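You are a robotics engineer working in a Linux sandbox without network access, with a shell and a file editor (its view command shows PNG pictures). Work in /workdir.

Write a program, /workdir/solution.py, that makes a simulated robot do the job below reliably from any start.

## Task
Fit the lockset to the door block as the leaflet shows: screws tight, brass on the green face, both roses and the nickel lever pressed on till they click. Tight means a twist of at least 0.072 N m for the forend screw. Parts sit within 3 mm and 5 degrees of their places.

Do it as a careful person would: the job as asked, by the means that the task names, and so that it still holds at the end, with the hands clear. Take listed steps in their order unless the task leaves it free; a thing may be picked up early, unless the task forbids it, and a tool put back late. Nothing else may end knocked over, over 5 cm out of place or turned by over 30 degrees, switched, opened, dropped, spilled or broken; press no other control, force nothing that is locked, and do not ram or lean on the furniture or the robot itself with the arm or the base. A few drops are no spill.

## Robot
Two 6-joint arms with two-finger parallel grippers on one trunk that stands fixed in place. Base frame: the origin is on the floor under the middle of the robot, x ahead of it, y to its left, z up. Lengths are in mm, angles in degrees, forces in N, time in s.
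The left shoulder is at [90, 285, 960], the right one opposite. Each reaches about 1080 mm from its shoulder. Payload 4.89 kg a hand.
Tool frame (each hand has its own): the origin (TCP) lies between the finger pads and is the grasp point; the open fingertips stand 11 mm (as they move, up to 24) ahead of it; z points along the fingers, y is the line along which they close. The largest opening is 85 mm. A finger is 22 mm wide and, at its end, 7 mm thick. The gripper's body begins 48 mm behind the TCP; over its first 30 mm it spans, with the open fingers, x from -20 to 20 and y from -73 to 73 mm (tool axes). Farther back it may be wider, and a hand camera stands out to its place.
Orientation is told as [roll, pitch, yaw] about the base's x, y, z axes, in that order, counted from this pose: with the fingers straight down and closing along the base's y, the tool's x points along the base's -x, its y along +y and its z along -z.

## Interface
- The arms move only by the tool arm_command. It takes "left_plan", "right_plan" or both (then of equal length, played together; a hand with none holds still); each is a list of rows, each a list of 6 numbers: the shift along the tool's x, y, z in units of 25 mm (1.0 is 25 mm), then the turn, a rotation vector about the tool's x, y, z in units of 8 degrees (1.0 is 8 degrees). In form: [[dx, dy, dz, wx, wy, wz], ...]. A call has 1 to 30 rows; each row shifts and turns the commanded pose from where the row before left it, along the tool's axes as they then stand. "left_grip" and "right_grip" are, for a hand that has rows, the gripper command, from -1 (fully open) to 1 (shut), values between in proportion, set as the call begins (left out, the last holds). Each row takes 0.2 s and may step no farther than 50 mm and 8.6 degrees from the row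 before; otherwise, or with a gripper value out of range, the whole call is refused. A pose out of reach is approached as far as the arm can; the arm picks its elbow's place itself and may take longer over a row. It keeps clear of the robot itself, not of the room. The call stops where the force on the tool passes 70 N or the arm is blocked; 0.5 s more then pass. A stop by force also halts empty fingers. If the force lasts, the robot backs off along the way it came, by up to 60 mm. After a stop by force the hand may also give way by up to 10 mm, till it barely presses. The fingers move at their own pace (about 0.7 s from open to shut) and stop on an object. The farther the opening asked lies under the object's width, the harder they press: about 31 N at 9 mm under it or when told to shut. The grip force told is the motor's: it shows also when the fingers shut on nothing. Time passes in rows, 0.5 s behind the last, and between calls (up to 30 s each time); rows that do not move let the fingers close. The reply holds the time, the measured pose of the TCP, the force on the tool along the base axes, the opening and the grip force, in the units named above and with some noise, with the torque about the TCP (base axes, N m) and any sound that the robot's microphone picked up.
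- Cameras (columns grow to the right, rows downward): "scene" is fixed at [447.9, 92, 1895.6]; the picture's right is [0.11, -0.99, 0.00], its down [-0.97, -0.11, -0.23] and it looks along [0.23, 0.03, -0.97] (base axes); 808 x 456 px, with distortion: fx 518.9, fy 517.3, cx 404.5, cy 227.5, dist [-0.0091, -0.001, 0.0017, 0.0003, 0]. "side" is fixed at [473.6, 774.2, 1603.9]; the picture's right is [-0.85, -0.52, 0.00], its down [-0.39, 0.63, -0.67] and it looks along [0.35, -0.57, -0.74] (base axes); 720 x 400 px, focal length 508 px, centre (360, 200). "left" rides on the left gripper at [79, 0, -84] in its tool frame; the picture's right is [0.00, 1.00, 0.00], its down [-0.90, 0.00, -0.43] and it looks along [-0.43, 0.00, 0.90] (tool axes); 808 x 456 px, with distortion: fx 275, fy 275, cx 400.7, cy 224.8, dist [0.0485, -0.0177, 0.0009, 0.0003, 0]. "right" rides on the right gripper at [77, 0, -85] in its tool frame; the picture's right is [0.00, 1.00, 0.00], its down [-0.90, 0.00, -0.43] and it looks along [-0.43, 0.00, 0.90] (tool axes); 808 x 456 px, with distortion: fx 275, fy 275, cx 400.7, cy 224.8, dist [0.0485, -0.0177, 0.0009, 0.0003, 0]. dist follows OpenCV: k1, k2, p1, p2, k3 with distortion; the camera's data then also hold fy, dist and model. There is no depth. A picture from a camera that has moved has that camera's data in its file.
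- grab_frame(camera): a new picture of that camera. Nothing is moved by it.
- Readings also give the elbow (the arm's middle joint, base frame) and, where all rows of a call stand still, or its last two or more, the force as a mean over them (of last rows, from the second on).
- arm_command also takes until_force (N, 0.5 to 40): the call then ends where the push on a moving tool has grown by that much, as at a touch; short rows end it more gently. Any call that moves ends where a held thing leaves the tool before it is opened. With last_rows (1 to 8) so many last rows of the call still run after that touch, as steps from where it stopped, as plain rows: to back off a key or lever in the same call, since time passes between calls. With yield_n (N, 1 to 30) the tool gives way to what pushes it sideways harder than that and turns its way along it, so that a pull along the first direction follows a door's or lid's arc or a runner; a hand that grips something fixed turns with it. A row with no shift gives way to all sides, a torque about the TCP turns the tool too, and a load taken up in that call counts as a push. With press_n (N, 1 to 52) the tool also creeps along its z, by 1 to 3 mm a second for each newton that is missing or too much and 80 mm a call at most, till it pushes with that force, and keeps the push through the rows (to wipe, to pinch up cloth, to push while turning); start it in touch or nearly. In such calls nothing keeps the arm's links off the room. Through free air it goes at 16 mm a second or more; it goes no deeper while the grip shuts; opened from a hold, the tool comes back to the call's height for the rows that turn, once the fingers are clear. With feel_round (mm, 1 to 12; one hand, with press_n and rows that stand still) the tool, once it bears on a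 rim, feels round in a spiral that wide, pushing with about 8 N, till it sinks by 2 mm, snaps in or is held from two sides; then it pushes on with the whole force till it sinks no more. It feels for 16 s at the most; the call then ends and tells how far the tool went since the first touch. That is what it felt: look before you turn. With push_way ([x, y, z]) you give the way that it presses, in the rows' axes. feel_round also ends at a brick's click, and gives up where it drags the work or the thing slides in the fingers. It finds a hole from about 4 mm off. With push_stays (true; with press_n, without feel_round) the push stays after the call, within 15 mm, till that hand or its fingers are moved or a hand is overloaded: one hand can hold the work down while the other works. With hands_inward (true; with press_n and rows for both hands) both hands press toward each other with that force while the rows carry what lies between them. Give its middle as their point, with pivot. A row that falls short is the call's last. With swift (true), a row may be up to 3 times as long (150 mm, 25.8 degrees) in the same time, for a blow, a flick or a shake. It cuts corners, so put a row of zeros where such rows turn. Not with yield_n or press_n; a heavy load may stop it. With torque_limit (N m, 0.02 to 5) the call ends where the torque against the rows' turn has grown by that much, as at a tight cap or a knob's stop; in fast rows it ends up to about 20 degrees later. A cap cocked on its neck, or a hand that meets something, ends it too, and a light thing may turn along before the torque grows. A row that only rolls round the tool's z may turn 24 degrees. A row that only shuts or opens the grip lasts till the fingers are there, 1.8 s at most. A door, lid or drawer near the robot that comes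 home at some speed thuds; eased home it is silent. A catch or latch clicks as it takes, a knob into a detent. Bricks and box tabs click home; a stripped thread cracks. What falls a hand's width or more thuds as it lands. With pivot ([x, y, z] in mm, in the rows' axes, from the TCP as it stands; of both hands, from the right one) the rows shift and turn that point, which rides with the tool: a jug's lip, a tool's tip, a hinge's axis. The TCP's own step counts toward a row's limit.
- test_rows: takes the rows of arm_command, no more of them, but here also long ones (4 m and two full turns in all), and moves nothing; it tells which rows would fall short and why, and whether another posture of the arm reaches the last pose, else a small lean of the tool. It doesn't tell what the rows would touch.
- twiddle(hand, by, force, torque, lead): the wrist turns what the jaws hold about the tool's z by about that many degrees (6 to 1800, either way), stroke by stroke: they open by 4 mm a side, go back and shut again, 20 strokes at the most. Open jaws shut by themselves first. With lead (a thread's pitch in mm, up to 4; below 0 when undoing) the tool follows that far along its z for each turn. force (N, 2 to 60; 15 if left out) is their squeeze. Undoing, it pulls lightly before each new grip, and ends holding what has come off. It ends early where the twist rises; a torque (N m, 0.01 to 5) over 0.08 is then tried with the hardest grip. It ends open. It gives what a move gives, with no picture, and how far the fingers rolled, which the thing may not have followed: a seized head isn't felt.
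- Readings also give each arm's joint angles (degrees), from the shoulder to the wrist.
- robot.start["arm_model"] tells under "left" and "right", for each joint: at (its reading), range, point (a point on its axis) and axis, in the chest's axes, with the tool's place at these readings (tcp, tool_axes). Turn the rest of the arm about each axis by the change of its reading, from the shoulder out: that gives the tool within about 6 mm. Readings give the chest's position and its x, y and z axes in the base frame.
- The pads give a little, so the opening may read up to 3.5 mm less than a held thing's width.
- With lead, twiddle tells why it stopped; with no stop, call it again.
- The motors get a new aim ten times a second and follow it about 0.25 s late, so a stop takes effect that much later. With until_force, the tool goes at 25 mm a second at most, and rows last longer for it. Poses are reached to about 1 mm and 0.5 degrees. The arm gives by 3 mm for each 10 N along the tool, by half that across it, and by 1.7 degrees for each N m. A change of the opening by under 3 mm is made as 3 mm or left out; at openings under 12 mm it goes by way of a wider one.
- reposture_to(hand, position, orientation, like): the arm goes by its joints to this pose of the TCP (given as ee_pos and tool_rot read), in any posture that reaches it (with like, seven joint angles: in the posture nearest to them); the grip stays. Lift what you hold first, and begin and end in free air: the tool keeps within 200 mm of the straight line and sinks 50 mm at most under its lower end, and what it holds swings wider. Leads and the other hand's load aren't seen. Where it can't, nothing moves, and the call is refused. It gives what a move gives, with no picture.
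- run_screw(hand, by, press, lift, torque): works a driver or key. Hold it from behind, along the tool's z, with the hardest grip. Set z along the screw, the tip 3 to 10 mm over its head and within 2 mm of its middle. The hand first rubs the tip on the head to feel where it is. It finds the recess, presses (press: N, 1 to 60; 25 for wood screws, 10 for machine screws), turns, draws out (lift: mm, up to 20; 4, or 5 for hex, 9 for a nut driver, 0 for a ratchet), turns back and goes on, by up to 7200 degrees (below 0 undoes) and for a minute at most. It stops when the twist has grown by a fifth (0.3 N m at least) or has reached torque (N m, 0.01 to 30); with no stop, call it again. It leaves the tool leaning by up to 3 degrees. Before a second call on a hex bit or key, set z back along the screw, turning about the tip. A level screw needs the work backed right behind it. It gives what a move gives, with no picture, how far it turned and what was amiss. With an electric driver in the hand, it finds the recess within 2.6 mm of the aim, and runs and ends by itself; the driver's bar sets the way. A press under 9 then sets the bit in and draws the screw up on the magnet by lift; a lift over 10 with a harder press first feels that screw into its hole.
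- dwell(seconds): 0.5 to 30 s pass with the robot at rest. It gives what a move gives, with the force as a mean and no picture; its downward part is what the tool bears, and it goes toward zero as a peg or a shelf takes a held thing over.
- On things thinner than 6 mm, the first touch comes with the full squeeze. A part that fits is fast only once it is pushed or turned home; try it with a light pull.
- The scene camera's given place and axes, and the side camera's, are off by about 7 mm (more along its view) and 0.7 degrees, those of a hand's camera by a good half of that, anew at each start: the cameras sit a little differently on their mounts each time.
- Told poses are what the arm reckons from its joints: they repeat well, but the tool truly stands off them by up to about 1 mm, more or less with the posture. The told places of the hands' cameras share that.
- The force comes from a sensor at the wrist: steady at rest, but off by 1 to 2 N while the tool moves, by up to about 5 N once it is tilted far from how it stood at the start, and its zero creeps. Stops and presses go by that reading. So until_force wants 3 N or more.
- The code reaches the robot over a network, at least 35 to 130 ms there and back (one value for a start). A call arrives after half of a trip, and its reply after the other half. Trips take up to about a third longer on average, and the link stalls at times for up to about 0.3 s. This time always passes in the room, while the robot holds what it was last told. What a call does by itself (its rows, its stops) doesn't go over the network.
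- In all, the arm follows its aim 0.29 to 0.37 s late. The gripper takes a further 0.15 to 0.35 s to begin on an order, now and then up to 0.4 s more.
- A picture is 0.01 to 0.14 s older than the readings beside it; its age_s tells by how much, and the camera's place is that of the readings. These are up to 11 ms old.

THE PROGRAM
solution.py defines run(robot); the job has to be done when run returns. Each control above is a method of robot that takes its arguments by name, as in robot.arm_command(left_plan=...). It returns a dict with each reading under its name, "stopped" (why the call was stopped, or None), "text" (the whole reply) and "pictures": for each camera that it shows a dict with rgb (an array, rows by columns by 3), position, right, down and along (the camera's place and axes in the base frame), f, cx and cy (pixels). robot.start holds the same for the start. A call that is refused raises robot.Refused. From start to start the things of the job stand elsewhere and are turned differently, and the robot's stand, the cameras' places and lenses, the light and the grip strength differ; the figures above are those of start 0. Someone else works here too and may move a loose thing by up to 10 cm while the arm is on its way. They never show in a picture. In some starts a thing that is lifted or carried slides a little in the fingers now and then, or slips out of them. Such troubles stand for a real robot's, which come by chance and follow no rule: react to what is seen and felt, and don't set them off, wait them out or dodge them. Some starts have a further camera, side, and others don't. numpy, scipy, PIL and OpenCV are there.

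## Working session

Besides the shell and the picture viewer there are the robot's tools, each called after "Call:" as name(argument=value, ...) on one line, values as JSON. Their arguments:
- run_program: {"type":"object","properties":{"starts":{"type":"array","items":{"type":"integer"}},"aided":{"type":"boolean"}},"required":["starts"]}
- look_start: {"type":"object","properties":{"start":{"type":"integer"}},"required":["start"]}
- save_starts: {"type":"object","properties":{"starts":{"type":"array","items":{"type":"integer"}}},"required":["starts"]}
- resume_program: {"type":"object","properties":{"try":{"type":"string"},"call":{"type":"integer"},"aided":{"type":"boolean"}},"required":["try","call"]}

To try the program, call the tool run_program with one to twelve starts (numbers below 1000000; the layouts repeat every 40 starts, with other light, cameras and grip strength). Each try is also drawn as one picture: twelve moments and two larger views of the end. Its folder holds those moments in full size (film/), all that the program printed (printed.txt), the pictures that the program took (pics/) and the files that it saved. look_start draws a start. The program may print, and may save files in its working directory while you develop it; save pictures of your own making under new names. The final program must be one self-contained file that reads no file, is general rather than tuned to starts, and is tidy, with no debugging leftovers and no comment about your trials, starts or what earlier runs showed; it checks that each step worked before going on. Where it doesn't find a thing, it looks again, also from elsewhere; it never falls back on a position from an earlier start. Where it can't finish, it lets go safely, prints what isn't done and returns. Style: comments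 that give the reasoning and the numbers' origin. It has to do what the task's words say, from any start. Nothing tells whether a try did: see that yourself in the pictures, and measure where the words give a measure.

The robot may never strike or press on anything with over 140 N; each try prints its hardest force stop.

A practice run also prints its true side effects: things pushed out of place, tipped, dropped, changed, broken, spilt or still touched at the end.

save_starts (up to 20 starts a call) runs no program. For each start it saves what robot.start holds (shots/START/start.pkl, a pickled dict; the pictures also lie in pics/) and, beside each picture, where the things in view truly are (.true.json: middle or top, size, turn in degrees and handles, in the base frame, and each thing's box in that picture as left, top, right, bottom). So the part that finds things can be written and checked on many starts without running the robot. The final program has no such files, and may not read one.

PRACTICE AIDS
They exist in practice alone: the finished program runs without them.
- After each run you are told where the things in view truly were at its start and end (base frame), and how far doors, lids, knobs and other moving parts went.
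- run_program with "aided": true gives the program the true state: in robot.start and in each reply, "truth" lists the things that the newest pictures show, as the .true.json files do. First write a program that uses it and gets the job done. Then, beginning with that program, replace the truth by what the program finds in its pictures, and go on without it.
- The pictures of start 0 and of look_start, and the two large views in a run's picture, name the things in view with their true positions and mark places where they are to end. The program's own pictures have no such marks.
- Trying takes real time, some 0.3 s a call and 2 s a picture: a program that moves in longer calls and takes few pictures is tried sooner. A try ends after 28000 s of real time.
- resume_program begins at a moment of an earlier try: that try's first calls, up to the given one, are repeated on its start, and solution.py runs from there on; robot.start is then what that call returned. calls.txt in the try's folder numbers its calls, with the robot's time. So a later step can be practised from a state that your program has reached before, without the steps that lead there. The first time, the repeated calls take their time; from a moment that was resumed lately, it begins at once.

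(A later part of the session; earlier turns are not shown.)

```bash
cd /workdir; cat src/p3_*.py
```

```text
# ---------------------------------------------------------------------------
# Seeing.  Polished metal takes any colour from its surroundings, so things are
# known by their outlines: first roughly, in pictures redrawn as seen from
# straight above, then exactly, by laying the solids' edges on the picture's.
# ---------------------------------------------------------------------------

FAINT = 1.0   # an edge this steep (Lab units a pixel; about three times the grain) counts half


class Picture:
    """A hand camera's picture, freed of distortion, and what of the robot stands in it."""

    def __init__(self, hand, shot, robot_solids):
        self.hand, self.robot_solids = hand, robot_solids
        self.told = self.pose = frame(shot["position"], shot["along"], shot["right"])
        self.lens = np.array([[shot["f"], 0, shot["cx"]], [0, shot.get("fy", shot["f"]), shot["cy"]], [0, 0, 1]])
        self.size = np.array(shot["rgb"].shape[1::-1])
        maps = cv2.initUndistortRectifyMap(self.lens, np.array(shot.get("dist", [0.0] * 5)), None, self.lens,
                                           tuple(self.size), cv2.CV_32FC1)
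        rgb = cv2.remap(shot["rgb"], *maps, cv2.INTER_CUBIC, borderMode=cv2.BORDER_REPLICATE)
        self.lab = cv2.GaussianBlur(cv2.cvtColor(np.float32(rgb / 255), cv2.COLOR_RGB2Lab), (0, 0), 0.6)
        self.glare = min(5 * float((rgb.min(2) > 248).mean()), 1.0)  # 1 where a fifth of it is plain white

    def project(self, points):
        """Pixels of points in the base frame, and whether they fall well inside the picture."""
        local = carry(inv(self.pose), points)
        pixels = (local @ self.lens.T)[:, :2] / np.maximum(local[:, 2:], 1.0)
        return pixels, (local[:, 2] > 20) & (pixels > 12).all(1) & (pixels < self.size - 12).all(1)

    def sample(self, pixels):
        """The Lab colours at a table of pixels."""
        return cv2.remap(self.lab, np.float32(pixels), None, cv2.INTER_LINEAR, borderMode=cv2.BORDER_REPLICATE)

    def lines(self, shape, pose, others):
        """Points, some 4 pixels apart, on those lines of a shape that are in sight; and their directions."""
        eye = self.pose[:3, 3]
        spacing = 2 ** (round(2 * math.log2(np.linalg.norm(pose[:3, 3] - eye) / 70)) / 2)
        points, ways = visible(shape, pose, eye, spacing)
        keep = self.project(points)[1]
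        keep[keep] = ~hidden(points[keep], eye, others + self.robot_solids)
        return points[keep], ways[keep]

    def uncovered(self, solids):
        """A mask of the pixels that show neither the robot nor these solids."""
        mask = np.zeros(self.size[::-1], np.float32)
        mask[8:-8, 12:-12] = 1
        for solid in self.robot_solids + solids:
            local = carry(inv(self.pose), outline(solid, self.pose[:3, 3], 8.0, ends=True)[0])
            local = local[local[:, 2] > 15]
            if len(local) > 2:
                hull = cv2.convexHull(np.int32((local @ self.lens.T)[:, :2] / local[:, 2:]))
                cv2.fillConvexPoly(mask, hull, 0)
        return cv2.erode(mask, np.ones((5, 5)))


@functools.cache
def section(width, length, corner, spacing, ends):
    """Points round a rounded rectangle, and the outline's direction there."""
    def shares(stretch):
        count = max(round(stretch / spacing), 2 * (stretch > 0))
        return np.linspace(0, 1, count + 1) if ends else (np.arange(count) + 0.5) / max(count, 1)

    centres = CORNERS * (np.array([width, length]) / 2 - corner)
    points, angles = [], []
    for k in range(4):
        here, there = centres[k], centres[(k + 1) % 4]
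        bend, side = shares(corner * math.pi / 2), shares(np.linalg.norm(there - here))
        points += [np.tile(here, (len(bend), 1)), here + side[:, None] * (there - here)]
        angles += [k + bend, np.full(len(side), k + 1)]
    angles = np.concatenate(angles) * math.pi / 2
    out = np.c_[np.cos(angles), np.sin(angles)]
    return np.concatenate(points) + corner * out, np.c_[-out[:, 1], out[:, 0]]


def outline(solid, eye, spacing, ends=False):
    """Points on a solid's edges, and where its sides turn away from the eye; and the lines' directions."""
    width, length, height = solid.size
    ring, ways = section(width, length, solid.corner, spacing, ends)
    levels = {-height / 2, height / 2}
    points = [np.c_[ring, np.full(len(ring), z)] for z in levels]
    ways = [np.c_[ways, np.zeros(len(ring))]] * len(levels)
    count, eye = round(height / spacing), carry(inv(solid.pose), eye)[:2]
    for signs in CORNERS if count else []:
        centre = signs * (solid.size[:2] / 2 - solid.corner)
        places, distance = [centre], np.linalg.norm(eye - centre)
        if solid.corner:
            angles = (math.atan2(*(eye - centre)[::-1])
                      + np.array([-1, 1]) * math.acos(solid.corner / max(distance, solid.corner)))
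            places = [centre + solid.corner * out for out in np.c_[np.cos(angles), np.sin(angles)]
                      if (out * signs > 0).all()]
        for place in places:
            points.append(np.c_[np.tile(place, (count, 1)), ((np.arange(count) + 0.5) / count - 0.5) * height])
            ways.append(np.tile(Z, (count, 1)))
    return carry(solid.pose, np.concatenate(points)), np.concatenate(ways) @ solid.pose[:3, :3].T


def hidden(points, eye, solids):
    """Which points the solids hide from the eye.  Each solid is taken as a prism of 16 sides."""
    angles = np.arange(16) * math.pi / 8
    normals = np.r_[np.c_[np.cos(angles), np.sin(angles), np.zeros(16)], [Z, -Z]]
    out = np.zeros(len(points), bool)
    rays = unit(points - eye)
    for solid in solids:
        to, radius = solid.pose[:3, 3] - eye, np.linalg.norm(solid.size) / 2
        near = np.flatnonzero(~out & (rays @ to > math.sqrt(max(to @ to - radius ** 2, 0)) - 1e6 * (to @ to < radius ** 2)))
        if len(near):
            limits = np.abs(normals) @ (solid.size / 2 - solid.corner * (X + Y)) - 0.12
            limits[:16] += 0.98 * solid.corner
            back = inv(solid.pose)
            a, b = carry(back, points[near]) @ normals.T - limits, carry(back, eye) @ normals.T - limits
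            crossing = a / np.where(a == b, 1e-9, a - b)
            enter = np.where(a > 0, np.where(b > 0, 2, crossing), 0).max(1)
            out[near] = enter < np.where(b > 0, crossing, 1).min(1, where=a <= 0, initial=1)
    return out


def visible(shape, pose, eye, spacing):
    """Points on those lines of a shape that it does not hide itself, and their directions."""
    solids = shape.at(pose)
    lines = [(*outline(s, eye, spacing), 0 * Z) for s in solids]
    for mark in (m.at(pose) for m in shape.marks):
        if unit(eye - mark.pose[:3, 3]) @ mark.pose[:3, 2] > 0.25:
            lines.append((*outline(mark, eye, spacing), 4 * mark.pose[:3, 2]))  # it may lie in a recess
    keep = ~hidden(np.concatenate([points + lift for points, _, lift in lines]), eye, solids)
    return [np.concatenate([line[k] for line in lines])[keep] for k in (0, 1)]


class Edges:
    """The edges that pictures show across the lines of a shape at a supposed pose."""

    def __init__(self, shape, pose, pictures, others, axes, spread, most):
        """A step of the pose is counted in these axes, in units of spread.

        Edges are sought as far off as such steps reach, but most pixels at the most.
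        """
        offsets = np.arange(-most - 1, most + 2.0)
        slopes, steepness = [], []
        for picture in pictures:
            points, ways = picture.lines(shape, pose, others)
            if not len(points):
                continue
            pixels = picture.project(points)[0]
            along = unit(picture.project(points + 0.1 * ways)[0] - pixels)
            across = np.c_[-along[:, 1], along[:, 0]]
            colours = np.mean([picture.sample((pixels + k * along)[:, None] + offsets[:, None] * across[:, None])
                               for k in (-1.2, 0, 1.2)], 0)
            steepness.append(np.linalg.norm(np.gradient(colours, axis=1), axis=2))
            local = carry(inv(picture.pose), points)
            pull = np.c_[across, -(across * local[:, :2]).sum(1) / local[:, 2]] * picture.lens[0, 0] / local[:, 2:]
            pull = pull @ picture.pose[:3, :3].T @ axes[:3, :3]
            slopes.append(np.c_[pull, np.cross(carry(inv(axes), points), pull) * math.pi / 180] * spread)
        self.slopes = np.concatenate(slopes or [np.zeros((0, 6))])   # pixels across the line for each step
        steepness = np.concatenate(steepness or [np.zeros((0, len(offsets)))])
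        before, peak, after = steepness[:, :-2], steepness[:, 1:-1], steepness[:, 2:]
        self.strength = np.where((peak > before) & (peak >= after), peak ** 2 / (peak ** 2 + FAINT ** 2), 0)
        self.at = offsets[1:-1] + np.clip((before - after) / 2 / np.minimum(before + after - 2 * peak, -1e-6), -1, 1)

    def nearness(self, step, blur):
        off = self.at - (self.slopes @ step)[:, None]
        return self.strength * np.exp(-0.5 * (off / blur) ** 2), off

    def best_step(self, so_far, scale):
        """The step that lays the most lines on edges: drawn by lot, ever nearer round the best ones."""
        rng, most = np.random.default_rng(0), self.at.shape[1] // 2
        some = rng.permutation(len(self.at))[:500]
        steps = np.r_[np.zeros((1, 6)), rng.normal(0, scale, (1500, 6))]
        reach = np.median(np.linalg.norm(self.slopes, axis=1)) * scale
        for share in (0.3, 0.15, 0.07, 0.03):
            blur = max(reach * share * 0.7, 0.8)
            table = np.zeros((len(some), 2 * most + 3), np.float32)
            for k in range(-math.ceil(2 * blur), math.ceil(2 * blur) + 1):
                np.maximum(table, cv2.warpAffine(np.float32(self.strength[some]), np.float32([[1, 0, k + 1], [0, 1, 0]]),
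                                                 table.shape[::-1]) * math.exp(-0.5 * (k / blur) ** 2), out=table)
            columns = np.clip(np.rint(steps @ self.slopes[some].T).astype(int) + most + 1, 0, 2 * most + 2)
            worth = (table[np.arange(len(some)), columns].mean(1) * min(len(self.at), 150) / 2
                     - 0.5 * ((so_far + steps) ** 2).sum(1))
            best = steps[np.argsort(-worth)[:20]]
            steps = np.r_[best, np.repeat(best, 30, 0) + rng.normal(0, scale * share, (600, 6))]
        return best[0]

    def settle(self, so_far, step):
        """Least squares from a good step on.  Returns the step, and how firmly the edges hold it."""
        for blur in (1.5, 1.2, 1.0, 0.8, 0.8, 0.8):
            weights, off = self.nearness(step, blur)
            weights /= weights.sum(1, keepdims=True) + 0.25
            firmness = self.slopes.T * weights.sum(1) @ self.slopes
            step = step + np.linalg.solve(firmness + np.eye(6), self.slopes.T @ (weights * off).sum(1) - so_far - step)
        return step, firmness


Fit = collections.namedtuple("Fit", "pose share count doubt")


def fit(shape, pose, pictures, spread, others=(), axes=None):
    """Lay a shape's lines on the pictures' edges.

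    spread tells how far it may be from pose: along and about the given axes, or else its own.
    The result tells the share of its lines' points that lie on an edge, their count, and
    the covariance that is left.
    """
    axes = pose if axes is None else axes
    spread, total, start = np.array(spread, float), np.zeros(6), inv(axes) @ pose
    for scale, most in ((1.0, 30), (0.3, 10), (0, 5)):
        edges = Edges(shape, pose, pictures, list(others), axes @ shift(total[:3] * spread[:3]), spread, most)
        if len(edges.at) < 8:
            return Fit(pose, 0.0, 0, np.diag(spread ** 2))
        step, firmness = edges.settle(total, edges.best_step(total, scale) if scale else np.zeros(6))
        total += step
        pose = axes @ pose_of(total * spread) @ start
    return Fit(pose, edges.nearness(step, 1.0)[0].max(1).mean(), len(edges.at),
               np.linalg.inv(firmness + np.eye(6)) * np.outer(spread, spread))


def sharpness(height, squared_distance):
    """What a view of a level surface is worth: a near and steep one the most."""
    return (height ** 2 / squared_distance) ** 1.5 * np.minimum(400 ** 2 / squared_distance, 2)


class Overhead:
    """Pictures redrawn as seen from straight above, and blended, for a patch of the table."""

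    def __init__(self, pictures, corner, size, others, cell=2.0):
        """The patch begins at the pose corner and spans size along that pose's x and y."""
        self.views = [(picture, picture.uncovered(list(others))) for picture in pictures]
        self.corner, self.cell, self.cells = corner, cell, tuple(int(length / cell) for length in size)

    def blend(self, height, measure):
        """The mean of measure(colours) over the pictures, for the plane this high above the table."""
        plane = self.corner @ shift(0, 0, height)
        total, weights = 0, 0.01
        for picture, uncovered in self.views:
            local = inv(picture.pose) @ plane
            warp = picture.lens @ local[:3, [0, 1, 3]] * [self.cell, self.cell, 1]
            colours, free = (cv2.warpPerspective(layer, warp, self.cells, flags=cv2.INTER_LINEAR | cv2.WARP_INVERSE_MAP)
                             for layer in (picture.lab, uncovered))
            x, y = np.meshgrid(*[np.arange(count, dtype=np.float32) for count in self.cells], sparse=True)
            eye = np.float32(inv(local)[:3, 3])
            squared = (x * self.cell - eye[0]) ** 2 + (y * self.cell - eye[1]) ** 2 + eye[2] ** 2
            ahead = warp[2, 0] * x + warp[2, 1] * y + warp[2, 2] > 0
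            weight = (free > 0.99) * ahead * sharpness(eye[2], squared) * (1 - 0.9 * picture.glare)
            total, weights = total + measure(colours) * weight[..., None], weights + weight
        return np.float32(total / weights[..., None])

    @staticmethod
    def grain(colours):
        """How plainly each pixel lies on an edge, as a vector at twice the edge's angle."""
        colours = cv2.GaussianBlur(colours, (0, 0), 0.7)
        x, y = (cv2.Sobel(colours, -1, *order, scale=1 / 8) for order in ((1, 0), (0, 1)))
        xx, yy, xy = (cv2.transform(a * b, np.ones((1, 3))) for a, b in ((x, x), (y, y), (x, y)))
        return np.dstack([yy - xx, -2 * xy]) / (xx + yy + (1.5 * FAINT) ** 2)[..., None]

    def peaks(self, worth, count):
        """Rows and columns of the highest separate peaks."""
        rows, columns = np.nonzero((worth == maximum_filter(worth, round(24 / self.cell))) & (worth > 0))
        best = np.argsort(-worth[rows, columns])[:count]
        return zip(rows[best], columns[best])

    def search(self, shape, rest, count, yaws=(0, 360)):
        """The likeliest poses of a shape that lies on the table as in rest, but anywhere and turned anyhow."""
        middle = carry(rest, shape.middle) * (X + Y)
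        rest = shift(-middle) @ rest
        points, ways = visible(shape, rest, 1e5 * Z, 4.0)
        keep = np.random.default_rng(0).permutation(np.flatnonzero(np.abs(ways[:, 2]) < 0.7))
        layers = np.rint(points[keep, 2] / 16)
        keep = keep[[(layers == layer).mean() > 0.12 for layer in layers]][:64]
        points, angles = points[keep], np.arctan2(ways[keep, 1], ways[keep, 0])
        layers, radius = np.rint(points[:, 2] / 16), np.linalg.norm(points[:, :2], axis=1).max()
        stride = 1 + round(radius / 120)   # a large thing may be sought in larger steps
        cell, answers = self.cell * stride, {}
        rim = math.ceil(radius / cell) + 1
        for layer in set(layers):
            grain = self.blend(points[layers == layer, 2].mean(), self.grain)
            answers[layer] = [np.pad(cv2.dilate(np.maximum(grain @ np.float32([math.cos(a), math.sin(a)]), 0),
                                                np.ones((2 * stride + 1,) * 2))[::stride, ::stride], rim)
                              for a in np.arange(8) * math.pi / 4]
        height, width = grain[::stride, ::stride].shape[:2]
        best, best_yaw = np.zeros((2, height, width), np.float32)
        turns = len(shape.twins) if abs(rest[2, 2]) > 0.9 else 1
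        for yaw in np.arange(*yaws, min(100 * cell / radius, 15) * turns) / turns:
            offsets = np.rint(carry(turn(Z, yaw), points)[:, :2] / cell).astype(int) + rim
            bins = np.rint((angles + math.radians(yaw)) * 8 / math.pi).astype(int) % 8
            worth = np.zeros_like(best)
            for layer, k, (column, row) in zip(layers, bins, offsets):
                worth += answers[layer][k][row:row + height, column:column + width]
            best_yaw[worth > best] = yaw
            np.maximum(best, worth, out=best)
        return [self.corner @ shift(column * cell, row * cell, 0) @ turn(Z, best_yaw[row, column]) @ rest
                for row, column in self.peaks(best, count)]


def yellowness(shape, pose, pictures, others):
    """How much yellower than the table round it a thing is, where it shows most: glare hides brass."""
    points = carry(pose, shape.balls[:, :3])
    around = points.mean(0) + np.random.default_rng(0).uniform(-70, 70, (80, 3)) * (X + Y)
    values = [0.0]
    for picture in pictures:
        seen = picture.project(points)[1] & ~hidden(points, picture.pose[:3, 3], others + picture.robot_solids)
        if seen.mean() > 0.6:
            inside, outside = (picture.sample(picture.project(p)[0][None])[0, :, 2] for p in (points[seen], around))
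            values.append(np.percentile(inside, 70) - np.percentile(outside, 35))
    return max(values)


def best_views(shape, pose, pictures, others, count=4):
    """The pictures that show a thing largest and least hidden."""
    points = carry(pose, shape.balls[::1 + len(shape.balls) // 40, :3])
    worth = [(p.project(points)[1] & ~hidden(points, p.pose[:3, 3], others + p.robot_solids)).mean() ** 2
             * (1 - 0.6 * p.glare) / np.linalg.norm(points.mean(0) - p.pose[:3, 3]) for p in pictures]
    return [pictures[k] for k in np.argsort(worth)[::-1][:count] if worth[k] > 0.3 * max(worth)]


def fit_lying(shape, pose, pictures, others, off=4.0, askew=0.4):
    """Fit a thing that lies on the table, up to about off millimetres from pose."""
    yaw = 0.01 if len(shape.twins) > 2 else min(70 * off / shape.radius, 15)
    return fit(shape, pose, best_views(shape, pose, pictures, others), (off, off, 0.3 + askew, askew, askew, yaw),
               others, shift(carry(pose, shape.middle)))


def calibrate(pictures, door):
    """The door's pose, and how each hand's camera really sits, from many views of the door.

    A camera is off its told place by some 4 mm and half a degree, and the hand
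    itself by up to 1 mm in each posture.
    """
    sights = []
    for picture in pictures:
        seen = fit(DOOR, door, [picture], (6, 6, 6, 0.8, 0.8, 1.2))
        if seen.share > 0.55 and seen.count > 250:
            weight = inv(np.linalg.cholesky(4 * seen.doubt + np.diag([0.4] * 3 + [0.06] * 3) ** 2))
            sights.append((picture, inv(picture.pose) @ seen.pose, weight))

    def unpack(x):
        return door @ shift(x[:3]) @ turn(Z, x[3]), dict(zip(HANDS, (pose_of(x[4:10]), pose_of(x[10:]))))

    def misfit(x):
        pose, mounts = unpack(x)
        return np.concatenate([weight @ step_of(inv(pose) @ picture.told @ mounts[picture.hand] @ seen)
                               for picture, seen, weight in sights]
                              + [x[4:] / (([5] * 3 + [0.5] * 3) * 2), [(pose[2, 3] - TABLE - DOOR_HEIGHT) / 0.5]])

    door, mounts = unpack(least_squares(misfit, np.zeros(16), loss="soft_l1", f_scale=1.5).x)
    for picture in pictures:
        picture.pose = picture.told @ mounts[picture.hand]
    return door, mounts


def candidates(shape, rests, pictures, others, patch, brass=None, yaws=(0, 360)):
    """The places on a patch (a corner and a size) where a thing may lie, the likeliest first."""
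    overhead = Overhead(pictures, *patch, others, 1.5 if shape is SCREW else 2.0)
    solid, found = Solids(others), []
    for rest in rests:
        poses = overhead.search(shape, rest, 6, yaws)
        if len(shape.twins) == 1 and yaws == (0, 360):
            # From above, one end may be taken for the other.
            middles = [carry(pose, shape.middle) for pose in poses[:3]]
            poses += [shift(middle) @ turn(Z, 180) @ shift(-middle) @ pose for middle, pose in zip(middles, poses)]
        for pose in poses:
            seen = fit_lying(shape, pose, pictures, others, 4.0 if shape is not LEAFLET else 10.0)
            apart_from_others = solid.distance(carry(seen.pose, shape.balls[:, :3])).min() > 0
            if seen.share > 0.3 and apart_from_others and (brass is None or brass == (yellowness(
                    shape, seen.pose, best_views(shape, seen.pose, pictures, others), others) > 12)):
                found.append(seen)
    return sorted(found, key=lambda seen: -seen.share)
```

```bash
cd /workdir; cat src/p4_*.py; cat src/p6_*.py
```

```text
# ---------------------------------------------------------------------------
# Moving without touching anything.
# ---------------------------------------------------------------------------

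# The trunk and the beam that bears the arms, and the table as an endless slab.
FIXED = [bar((0, 0, 0), (0, 0, 1050), 400), box((-150, 180), (-500, 500), (700, 900)),
         box((250, 3000), (-3000, 3000), (0, TABLE))]
JOINT_COST = np.array([1.6, 1.6, 1.2, 0.8, 0.8, 0.5])  # about how far a degree moves things


def arm_balls(hand, joints, tool_balls):
    """Centres (for each row of joints) and radii of the balls of an arm and its hand."""
    points, tool = forward(hand, joints)
    return (np.concatenate([LINK_WEIGHTS @ points, carry(tool, tool_balls[:, :3])], 1),
            np.r_[LINK_RADII + 8, tool_balls[:, 3]])


class Space:
    """What one arm, with these balls riding on its tool, has to keep clear of."""

    def __init__(self, hand, tool_balls, solids, other=None):
        self.hand, self.tool_balls, self.solids, self.other = hand, tool_balls, Solids(solids), other

    def clearance(self, joints, grasping=False):
        """The narrowest gap for each row of joint angles; negative where it touches.

        In a grasp the fingers are placed far more exactly than the rest, so their gaps
        then count several times over, and those of the links less than half.
        """
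        centres, radii = arm_balls(self.hand, joints, self.tool_balls)
        first = 7  # the upper arm stays far from everything but the other arm
        gaps = self.solids.distance(centres[:, first:]) - radii[first:]
        riding = len(LINK_RADII)
        if grasping:
            links, fingers, _ = np.split(gaps, [riding - first, riding - first + FINGER_BALLS], axis=1)
            links[links > 0] *= 0.4
            fingers *= 10
        gap = gaps.min(1)
        own = np.linalg.norm(centres[:, riding:, None] - centres[:, None, 2:LONG_LINKS:2], axis=-1)
        gap = np.minimum(gap, (own - radii[riding:, None] - radii[2:LONG_LINKS:2]).min((1, 2)) + 10)
        if self.other is not None:
            between = cdist(centres.reshape(-1, 3), self.other[:, :3]) - self.other[:, 3]
            gap = np.minimum(gap, (between.min(1).reshape(len(centres), -1) - radii).min(1))
        return gap

    def route(self, start, goal, over=None, berth=18.0):
        """Joint angles to pass through from start to goal, or None.

        The shortest way through a cloud of postures is sought, and its legs are
        only tested when they come up.  The berth narrows toward the two ends as
        far as these themselves are hemmed in.  If over is a box, the tool stays
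        in it, or as near to it as at the ends.
        """
        ends = np.array([start, goal])
        end_gap, end_tool = self.clearance(ends), forward(self.hand, ends)[1]
        over = over and Solids([over])

        def free(joints):
            places = forward(self.hand, joints)[1][:, :3, 3]
            away = cdist(places, end_tool[:, :3, 3])
            clear = self.clearance(joints) >= np.minimum(berth, (end_gap - 1.5 + 0.15 * away).min(1))
            return clear & (not over or over.distance(places) < max(0, *over.distance(end_tool[:, :3, 3]) + 10))

        def leg_free(a, b):
            count = math.ceil(np.abs((b - a) * JOINT_COST).max() / 2.0) + 2
            return free(np.linspace(a, b, count)).all()

        if leg_free(start, goal):
            return ends
        rng = np.random.default_rng(0)
        lifted = joints_for(self.hand, np.array([
            shift(-inward, 0, up) @ tool @ shift(0, 0, -back) for tool in end_tool
            for up, back, inward in ((0, 50, 0), (60, 0, 0), (60, 50, 20), (130, 0, 30),
                                     (130, 60, 60), (220, 40, 120), (60, 120, 100))]))
        for spread in (12, 30):
            cloud = start + rng.uniform(-0.1, 1.1, (150, 6)) * (goal - start) + rng.normal(0, spread, (150, 6))
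            nodes = np.r_[lifted, cloud - [0, 10, 0, 0, 0, 0]]
            nodes = nodes[leeway(nodes) > 0]
            nodes = np.r_[ends, nodes[free(nodes)]]
            cost = cdist(nodes * JOINT_COST, nodes * JOINT_COST) + 3
            tested = set()
            for _ in range(250):
                length, before = dijkstra(cost, indices=0, return_predecessors=True)
                if not np.isfinite(length[1]):
                    break
                path = [1]
                while path[0]:
                    path.insert(0, before[path[0]])
                for a, b in zip(path, path[1:]):
                    if (a, b) not in tested and not leg_free(nodes[a], nodes[b]):
                        cost[a, b] = cost[b, a] = 0
                        break
                    tested.add((a, b))
                else:
                    return nodes[path]
        return None


class Arms:
    """The robot's controls, in poses."""

    def __init__(self, robot):
        self.robot, self.now = robot, robot.start
        self.snaps = 0    # how many snaps have been heard so far

    def call(self, control, **arguments):
        try:
            reply = getattr(self.robot, control)(**arguments)
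        except self.robot.Refused as refusal:
            raise Trouble(f"the robot refused {control}: {refusal}") from refusal
        self.now = {**self.now, **reply}
        self.snaps += any(sound in str(reply.get("heard")) for sound in ("snap", "click"))
        return reply

    def tool(self, hand):
        pose = shift(self.now[hand + "_ee_pos"])
        pose[:3, :3] = Rotation.from_euler("xyz", self.now[hand + "_tool_rot"], degrees=True).as_matrix() @ TOOL_DOWN
        return pose

    def joints(self, hand):
        return np.delete(np.array(self.now[hand + "_joint angles"], float), 2)

    def opening(self, hand):
        return self.now[hand + "_opening"]

    def play(self, hand, poses, opening=None, still=1, **options):
        """Send the tool through these poses, one row each.  Returns why it stopped, or None."""
        poses = [self.tool(hand), *poses]
        rows = [(step_of(inv(a) @ b) / [25, 25, 25, 8, 8, 8]).tolist() for a, b in zip(poses, poses[1:])]
        rows += [[0.0] * 6] * still
        if opening is not None:
            options[hand + "_grip"] = float(np.clip(1 - 2 * opening / 85, -1, 1))
        for first in range(0, len(rows), 30):
            reply = self.call("arm_command", **{hand + "_plan": rows[first:first + 30]}, **options)
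            if reply["stopped"] or "out of reach" in reply["text"]:
                return reply["stopped"] or "out of reach"
        return None

    def grip(self, hand, opening):
        self.play(hand, [], opening)
        return self.opening(hand)

    def straight(self, hand, pose, step=20.0, **options):
        distance, angle = apart(self.tool(hand), pose)
        count = max(1, math.ceil(distance / step), math.ceil(angle / 6))
        return self.play(hand, line(self.tool(hand), pose, count), **options)

    def settle(self, hand, pose, point=None, **options):
        """Go to a pose as exactly as can be.  Returns why the hand stopped, or None.

        The tool stands on a grid of about 1.1 mm and half a degree.  So a small error is
        only corrected in part, lest it hop to and fro; and what is left, square to the
        z axis of the pose point (in the tool's axes), is taken out there by a slight turn.
        """
        stopped = self.straight(hand, pose, 5.0, still=2, **options)
        for _ in range(3):
            if not stopped and apart(self.tool(hand), pose)[0] > 0.8:
                stopped = self.play(hand, line(self.tool(hand), pose, 5)[2:3], still=2, **options)
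        for _ in range(2 * (point is not None)):
            error = carry(inv(self.tool(hand) @ point), (pose @ point)[:3, 3])[:2]
            if not stopped and np.linalg.norm(error) > 0.25:
                swing = np.cross(point[:3, 3], point[:3, :2].T) * math.pi / 180
                degrees = swing.T @ np.linalg.solve(swing @ swing.T + 0.02 * np.eye(2), error)
                stopped = self.play(hand, [self.tool(hand) @ pose_of(np.r_[0 * Z, degrees])], still=2, **options)
        return stopped

    def press(self, hand, way, force, rows=8, **options):
        """Press along a way, given in the base frame."""
        return self.play(hand, [], still=rows, press_n=force, push_way=(way @ self.tool(hand)[:3, :3]).tolist(), **options)

    def follow(self, hand, path, opening=None):
        """Go through these joint angles, in rows as long as the robot takes them."""
        poses = []
        start = joints_for(hand, self.tool(hand))
        for a, b in zip([start, *path[1:-1]], path[1:]):
            count = max(1, math.ceil(np.abs(b - a).max() / 8))
            while True:
                leg = forward(hand, np.linspace(a, b, count + 1))[1]
                steps = np.array([apart(p, q) for p, q in zip(leg, leg[1:])])
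                excess = (steps / [45, 8]).max()
                if excess <= 1:
                    break
                count = math.ceil(count * excess)
            poses += list(leg[1:])
        return self.play(hand, poses, opening, still=2)



# ---------------------------------------------------------------------------
# Looking about.
# ---------------------------------------------------------------------------

def camera_turns():
    """Many ways to hold a camera that looks level or downward along its z."""
    turns = np.tile(np.eye(4), (4000, 1, 1))
    turns[:, :3, :3] = Rotation.random(len(turns), random_state=2).as_matrix()
    return turns[turns[:, 2, 2] < 0.1]


# The share of a shape's lines that lie on edges: from which a find is taken as it is, from
# which it is taken after a close look, and from which a thing known to be there is measured.
SURE, LIKELY, FAINTLY = 0.72, 0.5, 0.35
CAMERA_TURNS = camera_turns()
# The spots where a loose part may lie within the arms' reach, in the door's axes.
TABLE_SPOTS = np.array([(x, y, 5 - DOOR_HEIGHT) for x in range(-185, 260, 30) for y in range(-555, 560, 30)], float)


class Eyes(Cell):
    """The arms as bearers of cameras."""

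    def __init__(self, robot):
        super().__init__(robot)
        self.pictures = []
        self.mounts = {hand: np.eye(4) for hand in HANDS}   # from each camera's told place to its true one
        self.glare = dict.fromkeys(HANDS, 0.0)
        self.lenses = {}                                     # each camera's told place in its tool's axes
        for hand in HANDS:
            shot = robot.start["pictures"].get(hand) or self.call("grab_frame", camera=hand)["pictures"][hand]
            self.lenses[hand] = inv(self.tool(hand)) @ frame(shot["position"], shot["along"], shot["right"])

    def arm(self, hand):
        return arm_solids(hand, self.joints(hand), self.tool(hand), self.opening(hand))

    def snap(self, hand):
        shot = self.call("grab_frame", camera=hand)["pictures"][hand]
        picture = Picture(hand, shot, self.arm("left") + self.arm("right"))
        picture.pose = picture.told @ self.mounts[hand]
        self.glare[hand] += (picture.glare - self.glare[hand]) / 3
        self.pictures = self.pictures[-29:] + [picture]
        return picture

    def look(self, hands, points, distance, way=-Z, unlike=(), across=(), but=None):
        """Take a picture of these points with one of these hands.

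        It is taken from about this far, as nearly along way and at right angles to the ways
        in across as can be, and from another side than the pictures in unlike.  but is the
        part that the points lie on.
        """
        views = []
        for hand in hands:
            other, opening = OTHER[hand], self.opening(hand) if self.held(hand) else 85
            farther = np.repeat([1, 1.3, 1.7], len(CAMERA_TURNS))
            aims = np.tile(CAMERA_TURNS, (3, 1, 1))
            aims[:, :3, 3] = points.mean(0) - aims[:, :3, 2] * distance * farther[:, None]
            cameras = aims @ turn(X, -11)   # the fingers stand in the picture's lower part
            tools = cameras @ inv(self.lenses[hand])
            joints = joints_for(hand, tools)
            worth = (aims[:, :3, 2] @ way - sum((aims[:, :3, 2] @ v) ** 2 for v in across) - 0.5 * np.log(farther)
                     - 0.5 * self.glare[hand] - np.nan_to_num(np.abs(joints - self.joints(hand)) @ JOINT_COST) / 2500)
            for picture in unlike:
                alike = aims[:, :3, 2] @ unit(points.mean(0) - picture.pose[:3, 3])
                worth -= 0.4 * np.exp(8 * (alike - 1)) + 0.06 * cameras[:, :3, 0] @ picture.pose[:3, 0] / len(unlike)
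            order = [k for k in np.argsort(-worth) if leeway(joints[k]) > 8][:400]
            if not order:
                continue
            busy = self.busy(other)
            space = Space(hand, self.riding(hand, opening), self.solids(), self.bulk(other) if busy else None)
            others = self.things(but) + (self.arm(other) if busy else [])
            for k in np.array(order)[space.clearance(joints[order]) > 15][:60]:
                local = carry(inv(cameras[k]), points)
                seen = (np.abs(local[:, :2]) < local[:, 2:] * (1.3, 0.75)).all(1) & ~hidden(
                    points, cameras[k][:3, 3], others + [s.at(tools[k]) for s in hand_solids(opening)])
                views.append((worth[k] + 1.5 * seen.mean(), hand, tools[k], opening))
        for _, hand, tool, opening in sorted(views, key=lambda view: -view[0])[:4]:
            try:
                self.park(OTHER[hand])
                self.move(hand, tool, None if self.held(hand) else opening)
                return self.snap(hand)
            except NoWay:
                continue
        raise NoWay("no camera can be brought to a place with a view")

    def explore(self, pictures, tried):
        """Look at the spot of the table that these pictures show worst, and that is not among tried."""
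        spots, others = carry(self.door, TABLE_SPOTS), self.things()
        shown = np.where(Solids(others).distance(spots) < 12, np.inf, np.abs(TABLE_SPOTS[:, 1]) / 2000)
        for picture in pictures:
            eye = picture.pose[:3, 3]
            seen = picture.project(spots)[1] & ~hidden(spots, eye, others + picture.robot_solids)
            shown += seen * sharpness(eye[2] - TABLE, ((spots - eye) ** 2).sum(1)) * (1 - 0.8 * picture.glare)
        for spot in tried:
            shown += 0.7 * (np.linalg.norm(spots - spot, axis=1) < 120)
        tried.append(spots[shown.argmin()])
        near = (np.linalg.norm(spots - tried[-1], axis=1) < 130) & (shown < shown.min() + 0.4)
        pictures.append(self.look(HANDS, spots[near], 400))

    def find_door(self):
        """Look down on the table from high up, and from further places until the door is seen."""
        for count, (hand, y) in enumerate((("left", 200), ("right", -80), ("left", 480), ("right", -350),
                                           ("left", -50), ("right", 200))):
            self.move(hand, frame((620, y, 1140), -Z, -X) @ turn(Y, -12), 85)
            self.snap(hand)
            if count:
                overhead = Overhead(self.pictures, shift(420, -600, TABLE), (800, 1400), [])
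                fits = [fit(DOOR, pose @ turn(Z, half), [picture], (8, 8, 5, 0.7, 0.7, 3))
                        for pose in overhead.search(DOOR, shift(0, 0, DOOR_HEIGHT), 3) for half in (0, 180)
                        for picture in best_views(DOOR, pose, self.pictures, [], 2)]
                best = max(fits, key=lambda seen: seen.share * min(seen.count, 300))
                if best.share > 0.7 and best.count > 250:
                    return frame((*best.pose[:2, 3], TABLE + DOOR_HEIGHT), Z, best.pose[:3, 0])
        raise Trouble("the door block is not to be seen")

    def survey(self):
        """Find the door, calibrate the cameras on it, and take pictures of all the table."""
        self.door = self.find_door()
        points = carry(self.door, [(x, y, z) for x in (-125, 0, 125) for y in (-25, 25) for z in (2, -110)])
        for hand in HANDS:
            taken = []
            for distance in (300, 380, 300, 380):
                taken.append(self.look([hand], points, distance, unlike=taken))
        for _ in range(2):
            self.door, self.mounts = calibrate(self.pictures, self.door)
        pictures, tried = list(self.pictures), []
        for _ in range(6):
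            self.explore(pictures, tried)
        self.take_stock(pictures, tried)
        self.unknown = 0

    def take_stock(self, pictures, tried):
        """Find all things whose places are not known, taking more pictures while one is missing.

        The large ones come first, so that their edges are not taken for those of small ones.
        """
        for part in self.furniture + sorted(self.parts, key=lambda part: -part.shape.radius):
            for more in (0, 2, 3, 3):
                if self.where(part) is None:
                    for _ in range(more):
                        self.explore(pictures, tried)
                    self.seek(part, pictures)
            if part.shape is TOOL_BLOCK and all(tall.pose is not None for tall in self.furniture[:2]):
                self.unknown = min(self.unknown, 110)   # the lock in its block is the tallest of the rest

    def seek(self, part, pictures):
        """Seek a thing in these pictures; what is doubtful there gets a closer look."""
        lock, block = self.parts[0], self.furniture[2]
        patch, yaws = (self.door @ TABLE_CORNER, TABLE_SIZE), (0, 360)
        if part.shape is LEAFLET:
            patch, yaws = (self.door @ LEAFLET_PATCH[0], LEAFLET_PATCH[1]), (-35, 35)
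        if part in (lock, block) and self.where(lock) is None:
            for seen in candidates(LOADED_BLOCK, block.rests, pictures, self.things(but=block), patch)[:1]:
                if seen.share > SURE:
                    block.pose, lock.pose = seen.pose, seen.pose @ LOCK_IN_BLOCK
                    return
        others = self.things()
        for seen in candidates(part.shape, part.rests, pictures, others, patch, part.brass, yaws)[:3]:
            if seen.share < SURE and part in self.parts:
                close = []
                for _ in range(2):
                    close.append(self.look_at(part, seen.pose, close))
                pictures += close
                seen = fit_lying(part.shape, seen.pose, close, others)
            if seen.share > LIKELY:
                part.pose = seen.pose
                return

    def look_at(self, part, pose, unlike=(), **options):
        points = carry(pose, part.shape.balls[::1 + len(part.shape.balls) // 20, :3])
        return self.look([hand for hand in HANDS if not self.busy(hand)], points, 160 + 1.2 * part.shape.radius,
                         unlike=unlike, but=part, **options)

    def refit(self, part, pictures):
        """Fit a lying thing anew.  If it is not plainly where it was, someone may have moved it by up to 10 cm."""
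        others = self.things(but=part)
        seen = fit_lying(part.shape, part.pose, pictures, others, 3.0)
        if seen.share < SURE:
            reach = 110 + part.shape.radius
            patch = shift(*carry(part.pose, part.shape.middle)[:2] - reach, TABLE), (2 * reach, 2 * reach)
            for elsewhere in candidates(part.shape, part.rests, pictures, others, patch, part.brass)[:1]:
                if elsewhere.share > max(seen.share + 0.12, LIKELY):
                    return elsewhere
        return seen

    def review(self, pictures, but=None):
        """Note it if these pictures show a loose thing plainly elsewhere than it was thought to be."""
        for part in self.furniture[1:] + self.parts:
            if part is not but and part.pose is not None and not part.fitted:
                middle = carry(part.pose, part.shape.middle)
                if any(p.project(middle[None])[1][0] and np.linalg.norm(p.pose[:3, 3] - middle) < 400 for p in pictures):
                    seen = self.refit(part, pictures)
                    if seen.share > SURE and np.linalg.norm(carry(seen.pose, part.shape.middle) - middle) > 8:
                        part.pose = seen.pose

    def find(self, part):
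        """Seek a missing thing: in its hole, if it was lost there, then round that place, then all over the table."""
        pictures = []
        if part.lost_at is not None:
            if part in self.parts and np.linalg.norm(
                    carry(inv(self.door @ part.home), part.lost_at)[:2] - part.shape.middle[:2]) < 15:
                if self.inspect(part) is not None:
                    return
            points = np.c_[part.lost_at[:2] + 90 * np.r_[CORNERS, [[0, 0]]], np.full(5, TABLE + 5)]
            for _ in range(2):
                pictures.append(self.look(HANDS, points, 330, unlike=pictures))
            self.review(pictures)
        self.take_stock(pictures, [])
        if part.pose is None:
            raise Trouble(f"the {part.name} is nowhere to be seen")

    def register(self, picture, part):
        """Put a picture right by what it shows of the door round a part's place.  Returns the correction.

        That takes out what the arm misjudges of its own pose, and what is left of the camera's error.
        """
        fitted = [other for other in self.parts if other.fitted and other is not part]
        pieces = [(DOOR, np.eye(4))] + [(other.shape, inv(self.door) @ other.pose) for other in fitted]
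        solids, marks = [], []
        for shape, pose in pieces:
            cover = Solids(shape.at(pose))
            marks = [m for m in marks if cover.distance(m.pose[None, :3, 3])[0] > 0.3] + [m.at(pose) for m in shape.marks]
            solids += shape.at(pose)
        others = self.things(but=DOOR) + (part.shape.at(part.pose) if part.fitted else [])
        seen = fit(Shape(solids, marks), self.door, [picture], (1.5, 1.5, 1.5, 0.3, 0.3, 0.3), others, self.door @ part.home)
        correction = self.door @ inv(seen.pose) if seen.share > LIKELY and seen.count > 60 else np.eye(4)
        picture.pose = correction @ picture.pose
        picture.robot_solids = [s.at(correction) for s in picture.robot_solids]
        return correction

    def gauge(self, part, pictures, correction=np.eye(4)):
        """Measure how a part really lies in its hand, whose pose is off by correction.  Returns whether it was seen.

        The flat pads let it slide between them and turn about their closing line, but little else.
        """
        tool, others = correction @ self.tool(part.hand), self.things(but=part)
        pose, pads = tool @ inv(part.grasp.pose), tool @ shift(0, 0, fingertip(part.grasp.width) - 6)
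        seen = fit(part.shape, pose, pictures, (1.5, 0.7, 1.5, 1, 2.5, 1), others, pads)
        if seen.share < SURE - 0.1:
            farther = fit(part.shape, pose, pictures, (5, 1, 5, 3, 12, 3), others, pads)
            seen = farther if farther.share > seen.share + 0.1 else seen
        if seen.share > FAINTLY:
            step = step_of(inv(pose) @ seen.pose)
            step[5] *= part.shape not in (ROSE, SCREW)   # how a round part is turned cannot be seen
            part.grasp = part.grasp.but(inv(pose @ pose_of(step)) @ tool)
        return seen.share > FAINTLY

    def inspect(self, part):
        """How far a part in the door is from home, seen from two sides; None if it is not there."""
        home = self.door @ part.home
        pose = part.pose if part.fitted else home
        pictures = []
        for _ in range(2):
            pictures.append(self.look_at(part, pose, pictures, way=-0.5 * unit(Z + home[:3, 2]), across=[0.75 * home[:3, 2]]))
            self.register(pictures[-1], part)
        others = self.things(but=part)
        outs = [carry(inv(home), pose[:3, 3])[2]] if part.fitted else np.arange(0, part.stroke - 4, 10)
        seen = max((fit(part.shape, home @ shift(0, 0, out), pictures, (0.6, 0.6, 4, 0.7, 0.7, 0.7), others) for out in outs),
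                   key=lambda seen: seen.share)
        if seen.share < (FAINTLY if part.fitted else SURE):
            return None
        out = carry(inv(home), seen.pose[:3, 3])[2]
        part.pose, part.fitted = home @ shift(0, 0, out), True
        return out
```

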